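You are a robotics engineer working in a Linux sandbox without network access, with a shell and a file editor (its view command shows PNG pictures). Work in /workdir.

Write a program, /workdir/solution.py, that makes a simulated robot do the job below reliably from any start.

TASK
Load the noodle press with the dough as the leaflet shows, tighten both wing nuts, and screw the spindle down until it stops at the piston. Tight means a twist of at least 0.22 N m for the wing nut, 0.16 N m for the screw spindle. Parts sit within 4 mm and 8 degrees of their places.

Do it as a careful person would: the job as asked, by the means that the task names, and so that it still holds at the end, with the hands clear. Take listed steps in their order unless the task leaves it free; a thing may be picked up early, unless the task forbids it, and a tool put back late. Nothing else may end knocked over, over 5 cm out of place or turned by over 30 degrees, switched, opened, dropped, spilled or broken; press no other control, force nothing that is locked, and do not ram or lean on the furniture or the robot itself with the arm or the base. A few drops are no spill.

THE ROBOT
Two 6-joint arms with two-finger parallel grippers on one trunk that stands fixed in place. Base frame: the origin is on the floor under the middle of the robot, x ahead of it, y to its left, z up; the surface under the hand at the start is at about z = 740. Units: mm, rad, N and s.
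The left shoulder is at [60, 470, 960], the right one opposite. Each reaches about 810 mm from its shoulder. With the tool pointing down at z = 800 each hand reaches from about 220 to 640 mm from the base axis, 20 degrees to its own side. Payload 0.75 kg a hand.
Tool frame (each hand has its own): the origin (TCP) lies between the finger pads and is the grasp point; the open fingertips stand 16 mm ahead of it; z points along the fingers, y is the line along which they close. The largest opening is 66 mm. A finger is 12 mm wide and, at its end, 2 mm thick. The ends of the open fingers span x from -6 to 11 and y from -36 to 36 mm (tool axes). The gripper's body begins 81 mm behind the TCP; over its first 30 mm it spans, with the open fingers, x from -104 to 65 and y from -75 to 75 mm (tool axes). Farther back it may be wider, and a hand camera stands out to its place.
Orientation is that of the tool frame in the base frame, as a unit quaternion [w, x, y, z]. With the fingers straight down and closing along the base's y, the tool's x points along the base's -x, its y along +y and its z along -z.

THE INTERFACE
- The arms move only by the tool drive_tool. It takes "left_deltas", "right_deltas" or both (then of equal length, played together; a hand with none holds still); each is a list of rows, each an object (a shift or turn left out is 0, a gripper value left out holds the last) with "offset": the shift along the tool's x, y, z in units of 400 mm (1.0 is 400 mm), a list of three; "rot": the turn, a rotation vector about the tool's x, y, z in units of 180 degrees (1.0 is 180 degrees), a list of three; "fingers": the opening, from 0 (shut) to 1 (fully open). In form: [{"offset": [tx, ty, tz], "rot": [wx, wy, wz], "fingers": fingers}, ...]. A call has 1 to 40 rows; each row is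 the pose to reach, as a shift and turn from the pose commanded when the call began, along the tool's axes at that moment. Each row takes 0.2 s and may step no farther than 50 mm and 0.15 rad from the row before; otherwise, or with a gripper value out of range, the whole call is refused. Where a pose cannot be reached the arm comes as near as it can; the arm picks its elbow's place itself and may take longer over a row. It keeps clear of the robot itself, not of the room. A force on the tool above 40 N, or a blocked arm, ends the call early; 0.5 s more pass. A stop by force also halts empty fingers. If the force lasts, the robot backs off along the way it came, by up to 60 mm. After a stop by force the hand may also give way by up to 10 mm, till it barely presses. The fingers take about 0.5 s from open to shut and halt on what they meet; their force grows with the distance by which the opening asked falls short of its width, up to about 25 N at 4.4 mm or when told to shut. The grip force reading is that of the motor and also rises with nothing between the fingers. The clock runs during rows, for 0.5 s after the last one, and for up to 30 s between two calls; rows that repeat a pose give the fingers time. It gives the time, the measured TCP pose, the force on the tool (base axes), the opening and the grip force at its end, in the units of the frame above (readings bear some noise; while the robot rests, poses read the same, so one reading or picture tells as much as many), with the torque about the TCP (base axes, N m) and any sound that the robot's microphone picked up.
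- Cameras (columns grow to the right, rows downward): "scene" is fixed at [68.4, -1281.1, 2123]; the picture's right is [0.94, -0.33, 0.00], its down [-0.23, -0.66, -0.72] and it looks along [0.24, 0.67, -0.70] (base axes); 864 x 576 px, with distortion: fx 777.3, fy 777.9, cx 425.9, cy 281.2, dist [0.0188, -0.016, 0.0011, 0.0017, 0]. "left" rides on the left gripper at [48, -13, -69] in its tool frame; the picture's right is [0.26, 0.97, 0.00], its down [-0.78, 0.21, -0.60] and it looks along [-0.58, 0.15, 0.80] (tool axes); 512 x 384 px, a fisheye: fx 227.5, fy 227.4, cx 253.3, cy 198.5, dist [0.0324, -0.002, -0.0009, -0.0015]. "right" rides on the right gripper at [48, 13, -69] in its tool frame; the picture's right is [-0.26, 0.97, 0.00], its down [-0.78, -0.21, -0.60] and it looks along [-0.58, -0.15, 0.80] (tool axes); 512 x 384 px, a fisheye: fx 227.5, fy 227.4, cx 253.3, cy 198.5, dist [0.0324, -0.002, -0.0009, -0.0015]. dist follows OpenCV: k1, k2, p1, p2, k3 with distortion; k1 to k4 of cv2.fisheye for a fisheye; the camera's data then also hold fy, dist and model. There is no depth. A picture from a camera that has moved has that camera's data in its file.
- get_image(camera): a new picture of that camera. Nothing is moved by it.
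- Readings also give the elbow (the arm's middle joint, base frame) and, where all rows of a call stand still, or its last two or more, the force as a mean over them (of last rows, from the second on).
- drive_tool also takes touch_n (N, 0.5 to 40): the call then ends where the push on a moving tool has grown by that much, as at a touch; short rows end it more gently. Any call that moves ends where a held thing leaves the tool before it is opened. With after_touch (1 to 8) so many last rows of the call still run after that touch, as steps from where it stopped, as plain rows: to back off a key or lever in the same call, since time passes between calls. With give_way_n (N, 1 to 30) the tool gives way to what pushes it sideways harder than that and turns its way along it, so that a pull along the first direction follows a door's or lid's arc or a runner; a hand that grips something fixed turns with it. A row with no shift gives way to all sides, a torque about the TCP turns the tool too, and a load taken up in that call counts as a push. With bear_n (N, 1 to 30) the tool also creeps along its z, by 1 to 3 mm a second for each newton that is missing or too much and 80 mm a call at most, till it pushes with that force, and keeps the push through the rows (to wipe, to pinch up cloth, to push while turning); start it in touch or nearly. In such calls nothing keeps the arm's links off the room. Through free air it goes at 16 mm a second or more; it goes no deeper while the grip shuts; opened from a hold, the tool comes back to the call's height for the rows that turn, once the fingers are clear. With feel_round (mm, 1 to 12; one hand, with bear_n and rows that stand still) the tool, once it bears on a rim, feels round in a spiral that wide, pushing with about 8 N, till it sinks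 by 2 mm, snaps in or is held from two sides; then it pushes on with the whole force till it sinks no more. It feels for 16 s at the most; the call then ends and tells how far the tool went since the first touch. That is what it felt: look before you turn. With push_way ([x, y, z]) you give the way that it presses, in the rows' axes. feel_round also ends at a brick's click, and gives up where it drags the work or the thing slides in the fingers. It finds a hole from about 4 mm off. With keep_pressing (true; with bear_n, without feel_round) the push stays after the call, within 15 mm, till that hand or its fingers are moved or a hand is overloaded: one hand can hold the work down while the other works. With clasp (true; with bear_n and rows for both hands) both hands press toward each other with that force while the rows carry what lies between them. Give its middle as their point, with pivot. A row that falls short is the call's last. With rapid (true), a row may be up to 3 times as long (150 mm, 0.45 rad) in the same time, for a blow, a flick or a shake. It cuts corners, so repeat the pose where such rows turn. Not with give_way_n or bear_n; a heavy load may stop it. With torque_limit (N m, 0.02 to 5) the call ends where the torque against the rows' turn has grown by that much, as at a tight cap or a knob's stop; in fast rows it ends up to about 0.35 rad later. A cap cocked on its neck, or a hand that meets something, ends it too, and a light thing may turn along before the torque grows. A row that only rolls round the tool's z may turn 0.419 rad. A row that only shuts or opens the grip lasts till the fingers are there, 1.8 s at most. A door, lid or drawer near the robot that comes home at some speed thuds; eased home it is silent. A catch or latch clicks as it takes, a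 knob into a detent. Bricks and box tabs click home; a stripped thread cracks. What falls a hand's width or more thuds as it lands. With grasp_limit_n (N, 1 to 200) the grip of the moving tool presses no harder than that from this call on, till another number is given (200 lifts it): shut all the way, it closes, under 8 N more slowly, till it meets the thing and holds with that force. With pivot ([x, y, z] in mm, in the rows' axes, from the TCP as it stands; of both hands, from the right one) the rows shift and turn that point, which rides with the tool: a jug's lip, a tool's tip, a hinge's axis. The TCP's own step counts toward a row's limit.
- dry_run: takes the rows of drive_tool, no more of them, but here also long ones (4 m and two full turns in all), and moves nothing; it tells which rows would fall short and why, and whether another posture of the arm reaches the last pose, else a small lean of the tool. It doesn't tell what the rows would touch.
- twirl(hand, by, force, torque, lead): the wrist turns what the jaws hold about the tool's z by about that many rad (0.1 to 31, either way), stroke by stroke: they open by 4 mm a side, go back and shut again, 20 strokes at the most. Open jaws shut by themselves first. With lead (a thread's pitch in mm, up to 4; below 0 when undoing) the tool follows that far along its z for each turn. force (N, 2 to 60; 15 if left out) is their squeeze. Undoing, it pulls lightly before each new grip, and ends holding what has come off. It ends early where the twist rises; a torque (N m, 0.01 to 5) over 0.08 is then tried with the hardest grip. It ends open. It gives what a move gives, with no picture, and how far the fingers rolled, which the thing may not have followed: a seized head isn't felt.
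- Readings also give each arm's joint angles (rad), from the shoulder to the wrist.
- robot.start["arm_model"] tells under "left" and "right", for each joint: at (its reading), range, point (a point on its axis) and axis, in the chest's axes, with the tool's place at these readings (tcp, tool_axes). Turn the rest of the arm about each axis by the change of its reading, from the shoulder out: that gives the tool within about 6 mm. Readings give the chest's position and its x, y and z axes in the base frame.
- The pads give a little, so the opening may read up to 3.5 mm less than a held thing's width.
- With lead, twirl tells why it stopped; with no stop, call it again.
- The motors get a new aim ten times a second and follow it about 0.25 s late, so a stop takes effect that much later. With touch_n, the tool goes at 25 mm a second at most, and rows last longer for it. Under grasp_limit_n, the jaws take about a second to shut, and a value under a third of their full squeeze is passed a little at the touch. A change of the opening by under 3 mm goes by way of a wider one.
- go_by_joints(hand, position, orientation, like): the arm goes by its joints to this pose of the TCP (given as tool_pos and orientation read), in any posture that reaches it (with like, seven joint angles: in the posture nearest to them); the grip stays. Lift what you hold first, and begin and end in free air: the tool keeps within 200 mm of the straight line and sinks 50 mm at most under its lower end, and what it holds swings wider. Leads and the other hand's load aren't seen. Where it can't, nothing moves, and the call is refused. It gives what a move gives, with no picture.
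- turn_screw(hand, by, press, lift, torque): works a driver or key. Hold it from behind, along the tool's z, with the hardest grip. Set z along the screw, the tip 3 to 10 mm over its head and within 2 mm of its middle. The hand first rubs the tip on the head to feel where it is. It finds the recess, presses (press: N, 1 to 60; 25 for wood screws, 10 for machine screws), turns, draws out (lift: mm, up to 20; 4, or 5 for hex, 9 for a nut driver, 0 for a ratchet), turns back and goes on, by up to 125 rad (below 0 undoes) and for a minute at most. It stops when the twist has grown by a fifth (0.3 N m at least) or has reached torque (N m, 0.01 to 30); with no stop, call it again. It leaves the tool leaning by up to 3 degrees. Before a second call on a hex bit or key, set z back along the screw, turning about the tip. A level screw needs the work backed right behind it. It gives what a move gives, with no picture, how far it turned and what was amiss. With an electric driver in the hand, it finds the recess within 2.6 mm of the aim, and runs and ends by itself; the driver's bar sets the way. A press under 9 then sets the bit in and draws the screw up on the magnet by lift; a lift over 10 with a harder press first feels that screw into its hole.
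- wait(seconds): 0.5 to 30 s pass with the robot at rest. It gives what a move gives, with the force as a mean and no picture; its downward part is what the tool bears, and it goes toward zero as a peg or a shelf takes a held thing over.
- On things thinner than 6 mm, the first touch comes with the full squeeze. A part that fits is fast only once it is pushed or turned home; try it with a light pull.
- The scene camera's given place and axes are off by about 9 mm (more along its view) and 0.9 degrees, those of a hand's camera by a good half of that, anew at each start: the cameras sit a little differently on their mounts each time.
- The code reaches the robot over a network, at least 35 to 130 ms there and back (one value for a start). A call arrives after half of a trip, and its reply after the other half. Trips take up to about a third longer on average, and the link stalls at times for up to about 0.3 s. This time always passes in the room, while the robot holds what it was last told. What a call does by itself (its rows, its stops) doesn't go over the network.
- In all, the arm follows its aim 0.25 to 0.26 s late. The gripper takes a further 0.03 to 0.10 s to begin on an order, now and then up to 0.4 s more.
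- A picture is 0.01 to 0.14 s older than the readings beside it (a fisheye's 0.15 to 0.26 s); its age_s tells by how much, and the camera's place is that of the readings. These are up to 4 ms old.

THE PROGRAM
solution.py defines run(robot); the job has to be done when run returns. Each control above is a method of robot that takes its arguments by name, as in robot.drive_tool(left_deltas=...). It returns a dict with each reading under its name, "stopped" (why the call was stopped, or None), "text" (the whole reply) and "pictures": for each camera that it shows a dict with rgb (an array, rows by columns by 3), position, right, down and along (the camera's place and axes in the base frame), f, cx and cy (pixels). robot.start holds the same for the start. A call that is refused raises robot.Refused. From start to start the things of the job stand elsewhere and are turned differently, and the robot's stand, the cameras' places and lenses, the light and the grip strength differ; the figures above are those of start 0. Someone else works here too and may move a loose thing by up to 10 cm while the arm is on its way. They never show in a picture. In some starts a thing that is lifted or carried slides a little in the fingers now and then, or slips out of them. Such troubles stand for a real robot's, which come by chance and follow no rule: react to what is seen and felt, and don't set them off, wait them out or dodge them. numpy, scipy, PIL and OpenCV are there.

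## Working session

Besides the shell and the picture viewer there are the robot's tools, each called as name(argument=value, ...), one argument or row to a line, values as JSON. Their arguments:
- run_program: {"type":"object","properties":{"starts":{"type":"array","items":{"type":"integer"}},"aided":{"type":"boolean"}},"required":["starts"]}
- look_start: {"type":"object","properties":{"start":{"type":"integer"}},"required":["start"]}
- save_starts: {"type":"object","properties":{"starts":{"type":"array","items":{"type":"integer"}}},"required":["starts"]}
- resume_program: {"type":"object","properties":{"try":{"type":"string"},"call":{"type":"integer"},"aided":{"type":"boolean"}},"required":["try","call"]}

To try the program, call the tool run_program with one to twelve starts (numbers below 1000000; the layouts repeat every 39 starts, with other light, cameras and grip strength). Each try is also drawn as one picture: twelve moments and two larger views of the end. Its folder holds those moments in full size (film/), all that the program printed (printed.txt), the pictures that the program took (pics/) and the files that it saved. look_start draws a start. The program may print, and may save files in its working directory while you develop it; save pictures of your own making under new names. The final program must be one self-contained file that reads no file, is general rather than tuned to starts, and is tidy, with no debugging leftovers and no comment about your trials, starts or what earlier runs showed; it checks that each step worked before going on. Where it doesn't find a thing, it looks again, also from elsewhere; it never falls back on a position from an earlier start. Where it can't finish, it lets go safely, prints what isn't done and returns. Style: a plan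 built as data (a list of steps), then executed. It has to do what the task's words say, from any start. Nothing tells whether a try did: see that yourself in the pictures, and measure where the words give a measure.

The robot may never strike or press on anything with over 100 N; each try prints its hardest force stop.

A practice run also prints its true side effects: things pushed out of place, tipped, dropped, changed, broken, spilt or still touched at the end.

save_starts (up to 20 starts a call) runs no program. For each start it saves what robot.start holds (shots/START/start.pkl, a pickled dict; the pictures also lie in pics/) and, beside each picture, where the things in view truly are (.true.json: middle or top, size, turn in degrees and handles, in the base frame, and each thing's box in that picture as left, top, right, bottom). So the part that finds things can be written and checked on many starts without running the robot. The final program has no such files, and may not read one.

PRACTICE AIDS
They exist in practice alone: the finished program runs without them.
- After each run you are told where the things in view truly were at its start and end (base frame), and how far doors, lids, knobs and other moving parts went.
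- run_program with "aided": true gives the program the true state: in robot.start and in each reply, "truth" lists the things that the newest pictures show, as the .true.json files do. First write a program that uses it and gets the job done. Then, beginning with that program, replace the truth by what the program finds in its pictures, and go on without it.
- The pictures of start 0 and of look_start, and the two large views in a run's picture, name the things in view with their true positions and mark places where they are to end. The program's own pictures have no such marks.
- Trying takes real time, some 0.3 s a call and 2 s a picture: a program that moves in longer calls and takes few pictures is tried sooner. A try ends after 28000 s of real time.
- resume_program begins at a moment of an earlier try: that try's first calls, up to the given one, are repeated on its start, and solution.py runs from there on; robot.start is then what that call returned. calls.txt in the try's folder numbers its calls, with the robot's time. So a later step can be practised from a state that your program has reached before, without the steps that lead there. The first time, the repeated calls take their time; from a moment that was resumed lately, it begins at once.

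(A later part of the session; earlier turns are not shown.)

```bash
cd /workdir && ls -la --time-style=full-iso runs/033_start*/trace.txt | cut -c25-; for s in 0 8 35; do echo == $s; cat runs/033_start$s/printed.txt; tail -5 runs/033_start$s/trace.txt | cut -c1-150; done; echo == 21; cat runs/033_start21/printed.txt; sed -n '/STEP 11/,$p' runs/033_start21/trace.txt | cut -c1-150 | grep -v -E "sight stand| grip \[\(1[78]" | head -90
```

```text
 32159 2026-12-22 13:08:23.722419744 +0000 runs/033_start0/trace.txt
 31406 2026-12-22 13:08:19.714419575 +0000 runs/033_start21/trace.txt
 33994 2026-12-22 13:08:32.718420123 +0000 runs/033_start35/trace.txt
 33028 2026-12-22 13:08:32.294420105 +0000 runs/033_start8/trace.txt
== 0
  #260 trouble: stopped in row 2 (right hand): the held thing left the tool; the commanded pose is now the measured one
  #474 trouble: stopped in row 3 (left hand): the force on the tool passed its limit at 40 N (the readings are from after the stop); the commanded pose is now the measured one
  #481 trouble: the stand is not where it was
#470 t909 STOPPED stopped in row 3 (left hand): the force on the tool passed its limit at 40 N (the readings are from after the stop); the commanded p
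#474 t914 RECOVER stopped in row 3 (left hand): the force on the tool passed its limit at 40 N (the readings are from after the stop); the commanded p
#480 t930   sight stand p94 0.03 [391.2 -85.6] 12.8 d [0. 0.] 
#480 t930   sight stand p94 0.05 [391.2 -85.6] 12.8 d [0. 0.] 
#481 t932 RECOVER the stand is not where it was
== 8
#484 t917   rider spindle p90 0.41 0.71 0.76 MOVED d [ 1.2 -0.9 -0.  -0.   0.8 21.6] [  0.3   0.  177.3] tilt 1.0 TRUE [317.0, -52.0] z178.0 yaw133.0 
#484 t917 STEP 13 slide the press back to its place
#490 t930   sight stand p91 0.76 [311.4 -51. ] -2.5 d [0.3 2.4] 
#493 t937   sight stand p92 0.82 [311.6 -51.6] -1.5 d [ 0.2 -0.6] 
#495 t940   grip [(13.0, 33.1), (13.6, 32.9)] F [[-1.6, 2.6, 2.2], [-4.3, -4.2, 1.9]]
== 35
#500 t972   alight hop26 [ 1.2 -0.5 -1.2 -0.1 -0.1 -0.2] F [7.3, 6.6, 2.3]
#501 t974   alight hop10 [ 0.3 -0.7 -0.8 -0.   0.1 -0.1] F [6.6, 7.2, 1.6]
#502 t977   grip [(18.1, 15.9)] F [[6.8, 7.0, 0.2]]
#503 t980   roll 3.16 stop False T [0.06, -0.15, 0.06] F [4.3, 2.9, 0.3] miss [ 0.7 -1.1 -1.2] w 18.1
#507 t988   alight hop27 [-0.3 -0.4 -1.7 -0.2  0.1 -0.1] F [7.4, 6.1, 2.4]
== 21
0@0 1@29 2@46 3@64 4@85 5@104 6@122 7@141 8@158 9@237 10@256 11@341 12@363 13@459 14@479 end@481 t958 cpu61 pics94
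#341 t668 STEP 11 set the spindle into the bar
#341 t668  plan spindle left merit 8.1 lean -35 side 0 yaw 130
#346 t681   sight spindle p78 0.66 [550.4 213.6] -178.2 d [1.7 1.2] TRUE [549.0, 210.0] z0.0 yaw2.0 tilt0
#347 t684   alight hop30 [-1.  -0.4  0.6 -0.1 -0.2 -0.4] F [0.0, -0.2, 3.4]
#348 t684   sight spindle p79 0.55 [550.5 213.6] -178.1 d [ 0.1 -0.1] TRUE [549.0, 210.0] z0.0 yaw2.0 tilt0
#351 t687   held spindle p80 0.55 0.59 0.6  d [ 0.  -0.1  0.3 -0.1 -0.   0.1]  tilt 0.4 TRUE [548.0, 212.0] z34.0 yaw2.0 tilt0
#353 t692   held spindle p81 0.56 0.57 0.55  d [-0.2 -0.2  0.2 -0.1  0.1 -0. ]  tilt 0.4 TRUE [374.0, -90.0] z222.0 yaw-49.0 tilt1
#354 t694   alight hop10 [-1.6  1.2 -1.2  0.4  0.1 -0.2] F [6.5, -11.1, 2.4]
#355 t694   held spindle p82 0.54 0.55 0.56  d [-0.1 -0.2  0.2 -0.1 -0.   0. ]  tilt 0.4 TRUE [370.0, -90.0] z207.0 yaw-50.0 tilt1
#356 t697   alight hop15 [ 0.6  0.8  4.  -0.4 -0.3 -0.1] F [5.5, -8.7, 3.1]
#358 t700   alight hop15 [ 1.1  1.3  3.1 -0.1 -0.4 -0.2] F [6.7, -10.0, 2.2]
#359 t700   held spindle p83 0.56 0.57 0.56  d [-0.2 -0.2  0.4 -0.1  0.   0. ]  tilt 0.5 TRUE [371.0, -90.0] z196.0 yaw-50.0 tilt1
#363 t705   rider spindle p84 0.7 0.7 0.69  d [ 0.   0.4  0.5 -0.3  0.1 -0.4] [ -0.8   0.5 188.5] tilt 0.7 TRUE [372.0, -91.0] z188.0 yaw-50.0 tilt0
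#363 t705 STEP 12 screw the spindle down to the piston
#367 t720   rider spindle p85 0.73 0.71 0.71  d [ 0.1  0.  -0.1 -0.1 -0.2  0.2] [ -0.7   0.5 188.4] tilt 0.7 TRUE [372.0, -91.0] z188.0 yaw-50.0 tilt0
#368 t724   alight hop31 [-1.3  1.   2.7  0.3 -0.1  0.4] F [6.0, 7.4, 1.5]
#369 t726   alight hop10 [-1.2  0.3  7.1  0.3 -0.2  0.4] F [2.7, 4.1, 2.0]
#370 t728   alight hop10 [ 0.   0.1  2.1  0.4 -0.2  0.1] F [4.7, 5.3, 2.1]
#373 t734   roll 2.56 stop False T [-0.01, 0.1, 0.14] F [7.1, 8.9, 3.7] miss [0.3 2.  0.6] w 18.0
#377 t739   rider spindle p86 0.73 0.74 0.76  d [ 0.3  0.7  0.3 -0.5  0.1 16. ] [ -0.5   0.8 187.7] tilt 0.9 TRUE [372.0, -91.0] z187.0 yaw-180.0 tilt
#378 t743   alight hop25 [ 1.6 -0.3 -3.3 -0.1 -0.  -0.4] F [5.7, 6.2, 1.6]
#379 t745   alight hop10 [ 0.3 -0.8 -2.1 -0.1  0.1 -0.1] F [6.0, 6.9, 1.5]
#380 t748   grip [(16.9, 12.8)] F [[5.2, 7.2, -0.4]]
#381 t751   roll 3.45 stop False T [0.14, -0.1, 0.08] F [6.7, 6.4, -1.3] miss [ 1.   2.4 -3. ] w 16.9
#385 t759   alight hop26 [-0.3 -0.2 -3.3 -0.2  0.2 -0.1] F [7.2, 7.5, 2.1]
#386 t761   alight hop10 [ 0.2 -0.1 -0.6 -0.1  0.1 -0.1] F [6.0, 7.1, 2.1]
#388 t766   roll 3.15 stop False T [-0.14, 0.09, 0.11] F [6.2, 9.6, 0.6] miss [-2.1  3.1 -1.1] w 17.9
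#392 t776   alight hop28 [-0.1  0.6 -1.1 -0.2  0.1  0. ] F [6.8, 6.7, 1.7]
#394 t782   roll 3.16 stop False T [-0.1, 0.09, 0.12] F [5.2, 8.4, 0.0] miss [-3.1  3.5 -1.6] w 17.9
#398 t788   rider spindle p87 0.71 0.72 0.72  d [-0.   0.5  0.9 -0.3 -0.3 14.5] [ -0.9   0.6 184.6] tilt 0.6 TRUE [369.0, -89.0] z185.0 yaw-1.0 tilt0
#399 t792   alight hop28 [-0.6  0.6 -0.  -0.4  0.1  0.2] F [6.8, 7.0, 1.6]
#401 t798   roll 3.43 stop False T [-0.14, 0.08, 0.09] F [9.5, 10.0, 0.4] miss [ 0.9  1.4 -0.4] w 17.9
#405 t806   alight hop27 [-0.7  0.6 -0.3 -0.1  0.1  0.3] F [6.3, 7.8, 0.7]
#407 t811   roll 3.15 stop False T [0.2, -0.13, 0.05] F [6.1, 7.4, 0.6] miss [ 3.1  0.4 -0. ] w 18.0
#411 t819   alight hop27 [-0.6  0.2 -0.2 -0.  -0.   0. ] F [5.8, 7.6, 1.7]
#413 t825   roll 3.15 stop False T [-0.16, 0.0, 0.08] F [8.5, 8.1, -0.9] miss [ 2.8  0.4 -0.1] w 18.1
#417 t830   rider spindle p88 0.71 0.72 0.71  d [ 0.1  0.5  1.3 -0.4 -0.  18.3] [ -0.8   0.6 181.9] tilt 0.8 TRUE [369.0, -89.0] z182.0 yaw-178.0 tilt
#418 t834   alight hop28 [-1.6  0.1 -0.5 -0.   0.1  0.2] F [5.9, 8.4, 1.9]
#419 t836   alight hop10 [-0.9  0.7  2.7  0.2 -0.1  0.2] F [4.9, 7.0, 2.6]
#421 t842   roll 3.47 stop False T [-0.04, -0.14, 0.08] F [6.9, 7.4, 0.3] miss [3.  1.3 1.2] w 17.6
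#425 t850   alight hop28 [ 1.1  0.   0.8 -0.1 -0.  -0. ] F [5.9, 7.2, 1.3]
#427 t856   roll 3.16 stop False T [-0.19, -0.01, 0.1] F [10.1, 12.0, 0.2] miss [ 3.4  1.3 -0.4] w 17.9
#431 t864   alight hop28 [ 0.4 -0.4  0.5 -0.  -0.1 -0.1] F [6.7, 7.2, 1.5]
#433 t869   roll 3.16 stop False T [-0.12, 0.09, 0.09] F [9.3, 9.7, 0.2] miss [2.5 1.1 0.3] w 18.2
#437 t874   rider spindle p89 0.68 0.7 0.69  d [ 0.1  0.4  1.2 -0.4 -0.  17.9] [ -0.8   0.5 179. ] tilt 0.8 TRUE [369.0, -90.0] z180.0 yaw1.0 tilt0
#438 t878   alight hop28 [-0.5 -0.2  0.7  0.1 -0.2  0. ] F [6.9, 7.1, 1.9]
#440 t884   roll 3.45 stop False T [-0.06, -0.14, 0.11] F [6.7, 6.1, 0.6] miss [2.4 1.  1.4] w 17.8
#444 t892   alight hop28 [ 1.   0.3 -0.2 -0.1  0.1 -0.1] F [7.4, 7.8, 2.0]
#446 t898   roll 3.15 stop False T [0.0, -0.16, 0.08] F [7.6, 7.5, -0.7] miss [ 3.   0.9 -0.4] w 17.9
#450 t906   alight hop27 [ 0.7  0.3 -0.1 -0.2 -0.  -0. ] F [6.9, 8.1, 1.7]
#452 t909   roll 3.15 stop True T [-0.01, 0.0, -0.16] F [1.4, 2.9, 2.2] miss [-0.  0. -0.] w 18.0
#454 t911   roll 0.12 stop False T [-0.13, 0.16, 0.37] F [-0.4, -1.0, 0.1] miss [-0.1  0.1  0.1] w 17.8
#455 t912   roll 0.03 stop False T [-0.09, 0.12, 0.4] F [0.2, -1.0, 0.3] miss [-0.   0.2  0.1] w 17.8
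#459 t916   rider spindle p90 0.61 0.73 0.75 MOVED d [-0.2 -0.6  2.6 -0.9  0.2 19.3] [ -1.   -0.5 178.2] tilt 1.4 TRUE [369.0, -90.0] z178.0 yaw-47.0 
#459 t916 STEP 13 slide the press back to its place
#470 t939   grip [(13.6, 33.4), (13.5, 32.8)] F [[-3.5, 5.2, 2.1], [-5.6, -4.6, 4.3]]
#479 t950 STEP 14 take the hands clear
```

```bash
cd /workdir && sed -n '/STEP 13/,$p' runs/033_start0/trace.txt | cut -c1-190; grep -E "STEP|RECOV|STOP|TEXT" runs/033_start{0,8,35}/trace.txt | grep -v STEP | cut -c1-150; grep -B6 -A8 "left the tool" runs/033_start0/trace.txt | cut -c1-150 | head -24; ls runs/033_start0/pics | tail -8
```

```text
#456 t879 STEP 13 slide the press back to its place
#462 t892   sight stand p92 0.80 [391.9 -85.3] 12.1 d [-0.2  1. ] 
#465 t899   sight stand p93 0.85 [391.2 -85.6] 12.8 d [-0.7 -0.4] 
#467 t902   grip [(13.4, 24.8), (13.5, 25.2)] F [[-3.2, 5.5, 2.2], [-5.9, -4.2, 3.0]]
#470 t909 STOPPED stopped in row 3 (left hand): the force on the tool passed its limit at 40 N (the readings are from after the stop); the commanded pose is now the measured one
#474 t914 RECOVER stopped in row 3 (left hand): the force on the tool passed its limit at 40 N (the readings are from after the stop); the commanded pose is now the measured one
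#480 t930   sight stand p94 0.03 [391.2 -85.6] 12.8 d [0. 0.] 
#480 t930   sight stand p94 0.05 [391.2 -85.6] 12.8 d [0. 0.] 
#481 t932 RECOVER the stand is not where it was
runs/033_start0/trace.txt:#258 t493 STOPPED stopped in row 2 (right hand): the held thing left the tool; the commanded pose is now the measured one
runs/033_start0/trace.txt:#260 t496 RECOVER stopped in row 2 (right hand): the held thing left the tool; the commanded pose is now the measured one
runs/033_start0/trace.txt:#470 t909 STOPPED stopped in row 3 (left hand): the force on the tool passed its limit at 40 N (the readings are from after 
runs/033_start0/trace.txt:#474 t914 RECOVER stopped in row 3 (left hand): the force on the tool passed its limit at 40 N (the readings are from after 
runs/033_start0/trace.txt:#481 t932 RECOVER the stand is not where it was
#252 t483   sight stand p70 0.82 [390.9 -84.5] 13.9 d [-0.5 -0.3] 
#253 t486   alight hop10 [ 0.   0.8  1.3  0.2 -0.2  0.2] F [6.7, 5.4, 2.0]
#254 t486   held nut 2 p71 0.61 0.7 0.68 MOVED d [ 0.4  0.8 -2.  -0.4 -0.7  0.9]  tilt 1.0 TRUE [411.0, -137.0] z217.0 yaw74.0 tilt0
#254 t486   sight stand p71 0.75 [391.1 -85. ] 13.9 d [ 0.2 -0.5] 
#255 t488   alight hop15 [ 0.   0.4  4.1  0.1 -0.   0.2] F [2.6, 1.1, 11.4]
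#257 t492   alight hop15 [-1.1  0.3  8.   0.2 -0.2  0.1] F [0.8, 1.2, 12.4]
#258 t493 STOPPED stopped in row 2 (right hand): the held thing left the tool; the commanded pose is now the measured one
#260 t496 RECOVER stopped in row 2 (right hand): the held thing left the tool; the commanded pose is now the measured one
#261 t496   sight stand p72 0.82 [390.4 -85.7] 13.3 d [-0.7 -0.7] 
#261 t496   rider nut 2 p72 0.74 0.75 0.72  d [0.3 0.1 0.7 0.1 0.1 0. ] [  0.3 -57.9 202.7] tilt 0.3 TRUE [410.0, -139.0] z202.0 yaw74.0 tilt0
#261 t496 STEP 10 tighten the second wing nut
#265 t500   sight stand p73 0.78 [390.1 -85.7] 13.1 d [-0.3 -0. ] 
#265 t500   rider nut 2 p73 0.72 0.75 0.59  d [ 0.2  0.1  0.5 -0.   0.2  0.2] [  0.5 -57.8 203.2] tilt 0.4 TRUE [410.0, -139.0] z202.0 yaw74.0 tilt0
#266 t503   alight hop32 [ 1.2  0.9  0.6  0.3 -0.2  0.3] F [0.7, 0.7, 2.9]
#267 t505   alight hop10 [0.7 0.3 1.1 0.1 0.  0.1] F [0.7, 0.7, 3.1]
#268 t507   grip [(17.7, 13.9)] F [[-0.1, 0.7, 3.6]]
512_right.json
512_right.png
528_left.json
528_left.png
533_right.json
533_right.png
535_right.json
535_right.png
```

```bash
cd /workdir && wc -l *.py && cat cfg.json && ls runs | tail -12
```

```text
   156 arm.py
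    82 debug.py
    55 dev.py
    63 dv.py
    95 est.py
    35 exp.py
   107 find.py
   412 geo.py
   515 job.py
    85 kin.py
    40 lib0.py
    65 models.py
    13 mont.py
    36 off.py
   122 parts.py
   312 plan.py
   231 proto.py
  1989 solution.py
   132 world.py
  4545 total
{"last":14}
031_start0
031_start21
031_start35
031_start8
032_start0
032_start21
032_start35
032_start8
033_start0
033_start21
033_start35
033_start8
```

```bash
cd /workdir && sed -n 1,330p job.py
```

```text
from geo import *
from kin import *
from est import *
from parts import *
from arm import *
from find import *
from world import *
from plan import *


# ---------------------------------------------------------------- the job

# Places of the left hand for a look over the table (x, y, z, yaw, lean); the right hand mirrors them.
SURVEY = ((330, 330, 1050, 0, 0), (540, 330, 1045, 0, 0.25), (470, 130, 1045, 1.05, 0.2),
          (430, 170, 1045, -0.17, 0.2), (340, 120, 1050, -0.26, 0), (430, 90, 1050, -1.48, 0.1))
TO_FIND = ('barrel', 'dough', 'disc', 'spindle', 'block', 'bar', 'piston', 'saucer', 'leaflet', 'nut 1', 'nut 2')
MOST_LEAD = np.array([7, 7, 0, 0, 0, 0.16])
OFFSETS = lattice((shift_of(X), 4, 33), (shift_of(Y), 4, 33))[:, :3]

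Thread = namedtuple('Thread', 'pitch tips leeway opening lift end twist')
THREADS = {'nut': Thread(1.25, 198.7, 2.3, 52, 0, 195, 0.37), 'spindle': Thread(1.75, 254, 4.0, 44, 33, 177, 0.28)}
STROKE_END, WRIST_END = 1.1, 2.9


def other(hand):
    return 'left' if hand == 'right' else 'right'


def rest_pose(hand):
    return pointing((330, 380 * SIDE[hand], 1050), 0)


def tilt_of(pose):
    return math.acos(min(pose[2, 2], 1.0))


class Job:
    def __init__(self, robot):
        mounts = {}
        for hand in SIDE:
            picture = Picture(robot.start['pictures'][hand])
            told = inverse(picture.told) @ read_pose(robot.start, hand)
            mounts[hand] = find_mount(picture, told, robot.start[hand + '_grip_width'])
        self.estimate = Estimate(mounts)
        self.body, self.world = Body(robot, self.estimate), World(self.estimate)
        self.resting, self.last_seen, self.home = set(), {}, None

    # ------------------------------------------------------------ moving

    def room(self):
        return Room(self.world.things())

    def route(self, hand, end):
        world, body = self.world, self.body
        load = carry(world.hold, SKINS[kind_of(world.held)]) if world.hand == hand else None
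        body.arms[hand].trim[:] = 0
        if body.arms[hand].adrift:
            body.anchor(hand)
        self.resting.discard(hand)
        body.follow({hand: plan_route(self.room(), hand, body.aimed(hand), end, body.width(hand), load) + [end]})

    def rest(self, hand):
        if hand not in self.resting:
            self.route(hand, rest_pose(hand))
            self.resting.add(hand)

    def travel(self, hand, end):
        self.rest(other(hand))
        self.route(hand, end)

    def open(self, hand, opening=OPEN):
        if abs(self.body.width(hand) - opening) > 2:
            self.body.grip([hand], opening)

    def rise(self, hand, height=RISE):
        self.body.line(hand, lifted(self.body.aimed(hand), height), 9.0)

    # ------------------------------------------------------------ looking

    def views_from(self, hand, poses):
        views = []
        for pose in poses:
            self.travel(hand, pose)
            self.open(hand)
            views.append(self.body.look(hand))
        return views

    def overview(self, shift=(0, 0, 0)):
        return [view for hand, side in SIDE.items() for view in self.views_from(hand, [
            pointing(np.array([x, side * y, z]) + shift, side * yaw, lean, bearing(hand, (x, side * y)))
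            for x, y, z, yaw, lean in SURVEY])]

    def find_stand(self, views):
        world, count = self.world, len(SURVEY)
        if not any(world.find('stand', [views[k]], views) for k in (count - 1, -1, 3, count + 3)):
            raise Trouble('the stand is not to be seen')
        for view in world.best_views(views, 'stand', world.at('stand'))[:9]:
            world.sight(view, 'stand')

    def survey(self):
        """Look over the table, learn the arms' errors from the stand, and find all the things."""
        world, again = self.world, bool(self.resting)
        self.clear()
        views = self.overview((-30, 0, 20) if again else (0, 0, 0))
        self.find_stand(views)
        self.home = world.slots['stand']
        world.edge = table_edge(world.sights(views, 'stand'), world.at('stand')[0, 3] - 70)
        for name in TO_FIND:
            world.find(name, views)
        for name in SEATS:
            self.locate(name)

    def lose(self, name):
        self.last_seen[name] = self.world.at(name)[:3, 3]
        self.world.forget(name)
        raise Misplaced('the %s is not where it was' % name)

    def locate(self, name):
        """Look for a thing that is missing: first round where it was last seen, then all over the table."""
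        world = self.world
        if name in world.things():
            return
        if name in self.last_seen:
            place = np.r_[self.last_seen.pop(name)[:2], TABLE]
            hand = min(SIDE, key=lambda hand: np.linalg.norm(place - shoulder(hand)))
            if world.find(name, self.views_from(hand, viewpoints(self.room(), hand, place, 220.0))):
                return
        views = self.overview((-20, 0, 30))
        if name == 'stand':
            self.find_stand(views)
        elif not world.find(name, views):
            raise Trouble('the %s is not to be seen' % name)

    def confirm(self, view, name, shift):
        """Take in where a thing on the table is now; it is lost if it isn't near its last place."""
        world, pose = self.world, self.world.at(name)
        is_round = name in GRIPS and GRIPS[name].ways > 2
        for doubt in (shift, 3 * shift):
            world.expect_at(name, pose, doubt, 1e-3 if is_round else doubt / (100 if name == 'stand' else 40))
            if world.sight(view, name) > SURE:
                return
        self.lose(name)

    def check_hold(self, view):
        if not self.world.sight_held(view):
            raise Trouble('the %s is not to be made out in the fingers' % self.world.held)

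    def line_up(self, hand):
        view = self.body.look(hand)
        if self.world.hand == hand:
            self.check_hold(view)
        self.confirm(view, 'stand', 1.5)
        return view

    # ------------------------------------------------------------ taking and placing

    def take(self, name, **options):
        """Take a part up from where it lies."""
        world, body, grip = self.world, self.body, GRIPS[kind_of(name)]
        self.locate(name)
        plan = plan_carry(world.things(), name, **options)
        if plan.hand is None:
            raise Trouble('there is no room to take hold of the ' + name)
        hand, pose = plan.hand, world.at(name) @ upright(0, 0, 0, plan.spin)
        world.riders.pop(name, None)
        world.expect_at(name, pose, 1, 1e-3)

        def target():
            return off_table(world.at(name) @ plan.grasp)

        self.travel(hand, lifted(target(), RISE))
        self.open(hand, grip.opening)
        self.confirm(body.look(hand), name, 3.5)
        body.settle(hand, target(), 2.5, 2.0, RISE - 5)
        self.confirm(body.look(hand), name, 1.5)
        miss = gap(body.tool(hand), target())
        if math.hypot(*miss[:2]) > 2.2 or abs(miss[2]) > 1.8:
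            body.settle(hand, target(), 1.8, 1.5)
        hold = inverse(body.tool(hand)) @ world.at(name)
        body.grip([hand], 0, grip.force)
        if not grip.width - 5 < body.width(hand) < grip.width + 3:
            body.grip([hand], grip.opening)
            self.lose(name)
        hold[1, 3] -= carry(hold, Z * (grip.tips + 5))[1]
        world.take_hold(hand, name, hold)
        self.rise(hand)
        self.check_hold(body.look(hand))

    def let_go(self):
        """Open the fingers and draw them off; gives the hand and where the part was let go."""
        world, body, hand = self.world, self.body, self.world.hand
        pose, grip = body.tool(hand) @ world.hold, GRIPS[kind_of(world.held)]
        body.grip([hand], grip.release)
        if body.width(hand) < (grip.width + grip.release) / 2:
            body.grip([hand], 0, grip.force)
            raise Trouble('the fingers have no room to open')
        world.hand = world.held = None
        return hand, pose

    def set_down(self, keep_off=None):
        """Put the held part on a free place of the table."""
        world, hand, name = self.world, self.world.hand, self.world.held
        place = plan_aside(world.things(), name, hand, world.hold, world.edge, keep_off)
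        if place is None:
            raise Trouble('there is no free place for the ' + name)
        self.travel(hand, lifted(place, RISE) @ inverse(world.hold))
        world.sight_held(self.body.look(hand))
        self.body.alight(hand, lifted(place, -1) @ inverse(world.hold), RISE - 5)
        self.let_go()
        world.expect_at(name, place, 2, 0.05)
        self.rise(hand)
        self.confirm(self.body.look(hand), name, 2.5)

    def insert(self, name):
        """Bring the held part over its seat and lower it in; where it stands on the rim, lift it and try beside."""
        world, body, hand, seat = self.world, self.body, self.world.hand, SEATS[name]
        merit, yaw = plan_put(self.room(), world.things(), name, hand, world.hold)
        if merit < -2:
            raise Trouble('the %s is held so that it cannot be fitted' % name)

        def part(height, aside=0 * Z):
            return nudge(seat_pose(world.things(), name, height, yaw), shift_of(aside))

        def tool(height, aside=0 * Z):
            return part(height, aside) @ inverse(world.hold)

        self.travel(hand, tool(seat.entry + 25))
        self.line_up(hand)
        above, bias, spread = max(seat.entry, seat.release) + 9, np.zeros(3), np.linalg.norm(OFFSETS, axis=1)
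        chance = np.exp(-(spread / 0.8) ** 2 / 2) + 0.04 * np.exp(-(spread / 2.5) ** 2 / 2)
        for count in range(18):
            if count % 3 == 0:
                body.alight(hand, tool(above))
                body.learn(hand, 0.5 if count == 0 else 0.2)
                self.line_up(hand)
            if seat.release > seat.entry:
                body.settle(hand, tool(seat.release), 0.7, 1.3)
                return
            aim = OFFSETS[cv2.GaussianBlur(chance.reshape(33, 33), (0, 0), 2.5).argmax()]
            body.alight(hand, tool(seat.entry - 6.5, aim + bias), 15.0)
            reached = gap(body.tool(hand) @ world.hold, part(seat.entry))[:3]
            if reached[2] < -2.5:
                self.check_hold(body.look(hand))
                pose = body.tool(hand) @ world.hold
                if gap(pose, part(seat.entry))[2] < -2.5 and tilt_of(pose) < 0.1:
                    body.line(hand, tool(seat.release, aim + bias), 5.0)
                    return
            chance *= 1 - 0.85 * (np.linalg.norm(OFFSETS - reached * [1, 1, 0], axis=1) < seat.play)
            bias += 0.4 * (aim - reached) * [1, 1, 0]
            body.line(hand, lifted(body.aimed(hand), 15.0))
        raise Trouble('the %s does not go in' % name)

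    def on_seat(self, name, height, like):
        """A part's pose in the stand's frame when it is at that height on its seat, turned as in a given pose."""
        back = inverse(self.world.at('stand'))
        return back @ seat_pose(self.world.things(), name, height, yaw_of(back @ like))

    def sits(self, name, view, height):
        """Whether a view shows a part on its seat at about that height."""
        world, seat = self.world, SEATS[name]
        spin = 1e-3 if GRIPS[kind_of(name)].ways > 2 else 0.005 if name == 'bar' else 0.08
        if not world.sight_rider(view, name, spin):
            return False
        pose, want = world.riders[name], self.on_seat(name, height, world.at(name))
        miss = gap(pose, want)
        if math.hypot(*miss[:2]) > seat.play + 2 or abs(miss[2]) > 3.5 or tilt_of(pose) > (0.25 if seat.rest > 185 else 0.1):
            return False
        if seat.rest < 185:
            world.riders[name] = nudge(want, shift_of(np.clip(miss[:3], -seat.play, seat.play) * [1, 1, 0]))
        return True

    def check_seat(self, name, height):
        """See that a part sits on its seat: from where the last hand is, else from other sides."""
        world, expected = self.world, self.world.riders[name]
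        hand = 'right' if 'left' in self.resting else 'left'
        for pose in [None] + viewpoints(self.room(), hand, world.at(name)[:3, 3], 110.0):
            if pose is not None:
                self.travel(hand, pose)
                self.open(hand)
            world.riders[name] = expected
            if self.sits(name, self.line_up(hand), height):
                return
        if world.riders[name] is expected:
            self.lose(name)
        raise Misplaced('the %s does not sit right' % name)

    def load(self, name):
        """Bring a part to its seat on the press."""
        world, seat = self.world, SEATS[name]
        self.locate('stand')
        if name in world.riders:
            with contextlib.suppress(Misplaced):
                return self.check_seat(name, seat.rest)
        if world.held != name:
            self.take(name)
        self.insert(name)
        hand, pose = self.let_go()
        world.riders[name] = self.on_seat(name, seat.rest, pose)
        self.rise(hand)
        self.check_seat(name, seat.rest)

    # ------------------------------------------------------------ sliding the press

    def slide(self, corners):
        """Take the stand by both posts and slide it along a way, bearing most of its weight."""
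        world, body = self.world, self.body
        grasps = plan_holds(world.things(), world.riders, corners)
        if grasps is None:
            raise Trouble('there is no room to take hold of the stand')
        for hand in SIDE:
            self.rest(hand)
            self.open(hand, POST_OPENING)
        for hand in SIDE:
            self.route(hand, world.at('stand') @ grasps[hand] @ frame(-Z * BACK_OFF))
            self.line_up(hand)
            body.line(hand, world.at('stand') @ grasps[hand], 9.0)
        corners = [world.at('stand'), *corners[1:]]
        body.grip(SIDE, 0)
        try:
            if not all(9 < body.width(hand) < 17 for hand in SIDE):
                raise Trouble('the fingers have missed a post')
            held = {hand: inverse(corners[0]) @ body.tool(hand) for hand in SIDE}

            def pull(poses):
                body.follow({hand: [pose @ grasps[hand] for pose in poses + poses[-1:]] for hand in SIDE})
                left, right = ((body.tool(hand) @ inverse(held[hand])) for hand in SIDE)
                ends = carry(left, Y * STUD_SPACING + Z * 135), carry(right, -Y * STUD_SPACING + Z * 135)
                x, y, _ = ends[0] - ends[1]
                return upright(*np.mean(ends, axis=0)[:2], TABLE, math.atan2(-x, y))
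```

```bash
cd /workdir && sed -n 330,515p job.py
```

```text
            borne, lead = [lifted(pose, 6) for pose in corners], np.zeros(6)
            pose = pull(slide_path(corners[:1] + borne[:1], 3.0) + slide_path(borne))
            for _ in range(3):
                miss = gap(pose, corners[-1])
                if math.hypot(*miss[:2]) < 2.5 and abs(miss[5]) < 0.025:
                    break
                lead = np.clip(lead - miss * [0.7, 0.7, 0, 0, 0, 1.2], -MOST_LEAD, MOST_LEAD)
                pose = pull([nudge(borne[-1], lead)] * 2)
            world.expect_at('stand', pull([lifted(nudge(corners[-1], lead), height) for height in (4, 2, 0)]), 3, 0.04)
        finally:
            body.grip(SIDE, POST_OPENING)
            body.follow({hand: between(body.aimed(hand), body.aimed(hand) @ frame(-Z * BACK_OFF), 5) for hand in SIDE})
        for hand in SIDE:
            self.confirm(body.look(hand), 'stand', 3.0)

    def draw_near(self):
        """Slide the press to where the right hand can stand upright over the screws."""
        world = self.world
        self.locate('stand')
        if in_screwing_reach(world.at('stand'), 4.0):
            return
        corners, blockers = plan_work_spot(world.things(), world.riders, world.edge)
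        if corners is None:
            raise Trouble('there is no free place for the press within reach')
        for name in blockers:
            if world.held != name:
                self.take(name, hands=['right'], to_seat=False)
            self.set_down(swept(corners))
        self.slide(corners)
        if not in_screwing_reach(world.at('stand'), 4.0):
            raise Trouble('the press is not yet within reach')

    def push_home(self):
        """Slide the press back to where it stood."""
        world = self.world
        self.locate('stand')
        for _ in range(3):
            home, things = self.estimate.pose(self.home), world.things()
            miss = gap(things['stand'], home)
            if math.hypot(*miss[:2]) < 3 and abs(miss[5]) < 0.05:
                return
            others = [name for name in world.slots if name != 'stand']
            self.slide(min(ways_between(things['stand'], home), key=lambda corners: len(in_the_way(things, others, corners))))

    # ------------------------------------------------------------ screwing

    def wrist(self):
        return read_joints(self.body.reply, 'right')[5]

    def twist(self):
        return self.body.reply['right_wrist_torque'][2]

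    def tighten(self, thread, idle):
        """Turn on in small steps with the hardest grip; gives whether the twist has become enough."""
        body = self.body
        body.grip(['right'], 0)
        while self.wrist() < WRIST_END:
            short = idle + thread.twist - self.twist()
            if short < 0:
                body.roll('right', -0.02)
                return True
            body.roll('right', float(np.clip(short / 2, 0.03, 0.12)))
        return False

    def screw_grasp(self, name, leaning=False):
        """The right hand's pose on the hub of a part, upright on its thread or leaning as seen, to begin a stroke."""
        part, tips = self.world.at(name), TABLE + THREADS[kind_of(name)].tips
        x, y, _ = carry(part, Z * (tips + 8 - part[2, 3])) if leaning else seat_pose(self.world.things(), name, 0, 0)[:3, 3]
        poses = [upright(x, y, tips, yaw_of(part) + half) @ pinch(0, 0, 0, pad=0.5) for half in (0, math.pi)]
        return min(poses, key=lambda pose: abs(joints_for('right', pose)[5] - STROKE_END + 0.75 * math.pi))

    def stroke(self, name, idles):
        """Grip a part's hub and turn it to the end of a stroke, or till it is tight; gives whether it is."""
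        world, body, thread, first = self.world, self.body, THREADS[kind_of(name)], len(idles) == 1
        grasp = self.screw_grasp(name, first)
        miss = gap(body.tool('right'), grasp)
        if math.hypot(*miss[:2]) > 1.7 or abs(miss[2]) > thread.leeway or abs(miss[5]) > 0.25:
            body.settle('right', grasp, 1.2, 0.7 * thread.leeway, max(miss[2] - 4, 10))
        body.grip(['right'], 0, 15)
        if not 13 < body.width('right') < 22:
            raise Trouble('the fingers have missed the ' + name)
        if np.linalg.norm(gap(grasp, self.screw_grasp(name))[:2]) > 1.5:
            body.line('right', self.screw_grasp(name))
        start, before, tight = self.wrist(), world.at(name), False
        if body.roll('right', STROKE_END - start, torque_limit=0.12):
            tight = self.tighten(thread, np.median(idles))
        else:
            idles.append(self.twist())
        turned = self.wrist() - start
        height = before[2, 3] - TABLE - thread.pitch * turned / (2 * math.pi)
        world.riders[name] = self.on_seat(name, height, nudge(before, spin_of(-turned * Z)))
        body.grip(['right'], thread.opening)
        return tight

    def screw(self, name):
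        """Turn a part down its thread in half turns until it is tight."""
        world, body, hand, thread, idles = self.world, self.body, 'right', THREADS[kind_of(name)], [0.1]
        self.locate('stand')
        if name not in world.riders:
            self.load(name)
        self.travel(hand, lifted(self.screw_grasp(name), 35))
        self.open(hand, thread.opening)
        for count in range(26):
            if (count == 0 or count % 3 == 1) and not world.sight_rider(self.line_up(hand), name, 0.08):
                self.lose(name)
            if self.stroke(name, idles):
                self.rise(hand)
                return self.check_seat(name, thread.end)
            if thread.lift or gap(body.tool(hand), self.screw_grasp(name))[2] < -thread.leeway:
                self.rise(hand, max(thread.lift, 10))
            body.roll(hand, joints_for(hand, self.screw_grasp(name))[5] - joints_for(hand, body.aimed(hand))[5])
        raise Trouble('the %s does not become tight' % name)

    # ------------------------------------------------------------ ending and mending

    def clear(self):
        for hand in SIDE:
            self.rest(hand)

    def recover(self, trouble):
        """Take the hands off the work after a step has gone wrong, and note what has been let fall."""
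        world, body = self.world, self.body
        if world.held and (isinstance(trouble, Slipped) or body.width(world.hand) < GRIPS[kind_of(world.held)].width - 7):
            name, pose = world.held, body.tool(world.hand) @ world.hold
            self.last_seen[name], world.hand, world.held = pose[:3, 3], None, None
            with contextlib.suppress(KeyError):
                seated = self.on_seat(name, SEATS[name].rest, pose)
                if np.linalg.norm(gap(world.at('stand') @ seated, pose)[:2]) < 10:
                    world.riders[name] = seated
        for hand in SIDE.keys() - self.resting:
            if world.hand != hand and (body.reply[hand + '_finger_force'] > 5 or body.width(hand) < 25):
                body.grip([hand], min(max(body.width(hand) + 12, 34), OPEN))
            if body.aimed(hand)[2, 3] < 1010:
                self.rise(hand, 25.0)

    def attempt(self, action, *arguments):
        """Do a step, with several tries; gives the last trouble if it can't be done."""
        trouble = None
        for count in range(5):
            try:
                if trouble:
                    self.recover(trouble)
                    if self.world.held and count > 1:
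                        self.set_down()
                action(self, *arguments)
                return None
            except (Trouble, self.body.robot.Refused) as new:
                trouble = new
        return trouble

    def give_up(self):
        if self.world.held:
            self.set_down()
        self.clear()


PLAN = [
    ('find the press and its parts', Job.survey),
    ('lay the disc in the ring', Job.load, 'disc'),
    ('stand the barrel on the disc', Job.load, 'barrel'),
    ('put the dough into the barrel', Job.load, 'dough'),
    ('set the piston on the dough', Job.load, 'piston'),
    ('slide the press within reach for screwing', Job.draw_near),
    ('lay the bridge bar on the posts', Job.load, 'bar'),
    ('set the first wing nut on its stud', Job.load, 'nut 1'),
    ('tighten the first wing nut', Job.screw, 'nut 1'),
    ('set the second wing nut on its stud', Job.load, 'nut 2'),
    ('tighten the second wing nut', Job.screw, 'nut 2'),
    ('set the spindle into the bar', Job.load, 'spindle'),
    ('screw the spindle down to the piston', Job.screw, 'spindle'),
    ('slide the press back to its place', Job.push_home),
    ('take the hands clear', Job.clear),
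]


def run(robot):
    job = Job(robot)
    for number, (words, *step) in enumerate(PLAN):
        trouble = job.attempt(*step)
        if trouble:
            job.attempt(Job.give_up)
            print('Could not %s: %s.' % (words, trouble))
            print('Not done: %s.' % '; '.join(words for words, *_ in PLAN[number:]))
            return
    print('The press is loaded, and the wing nuts and the spindle are tight.')
```

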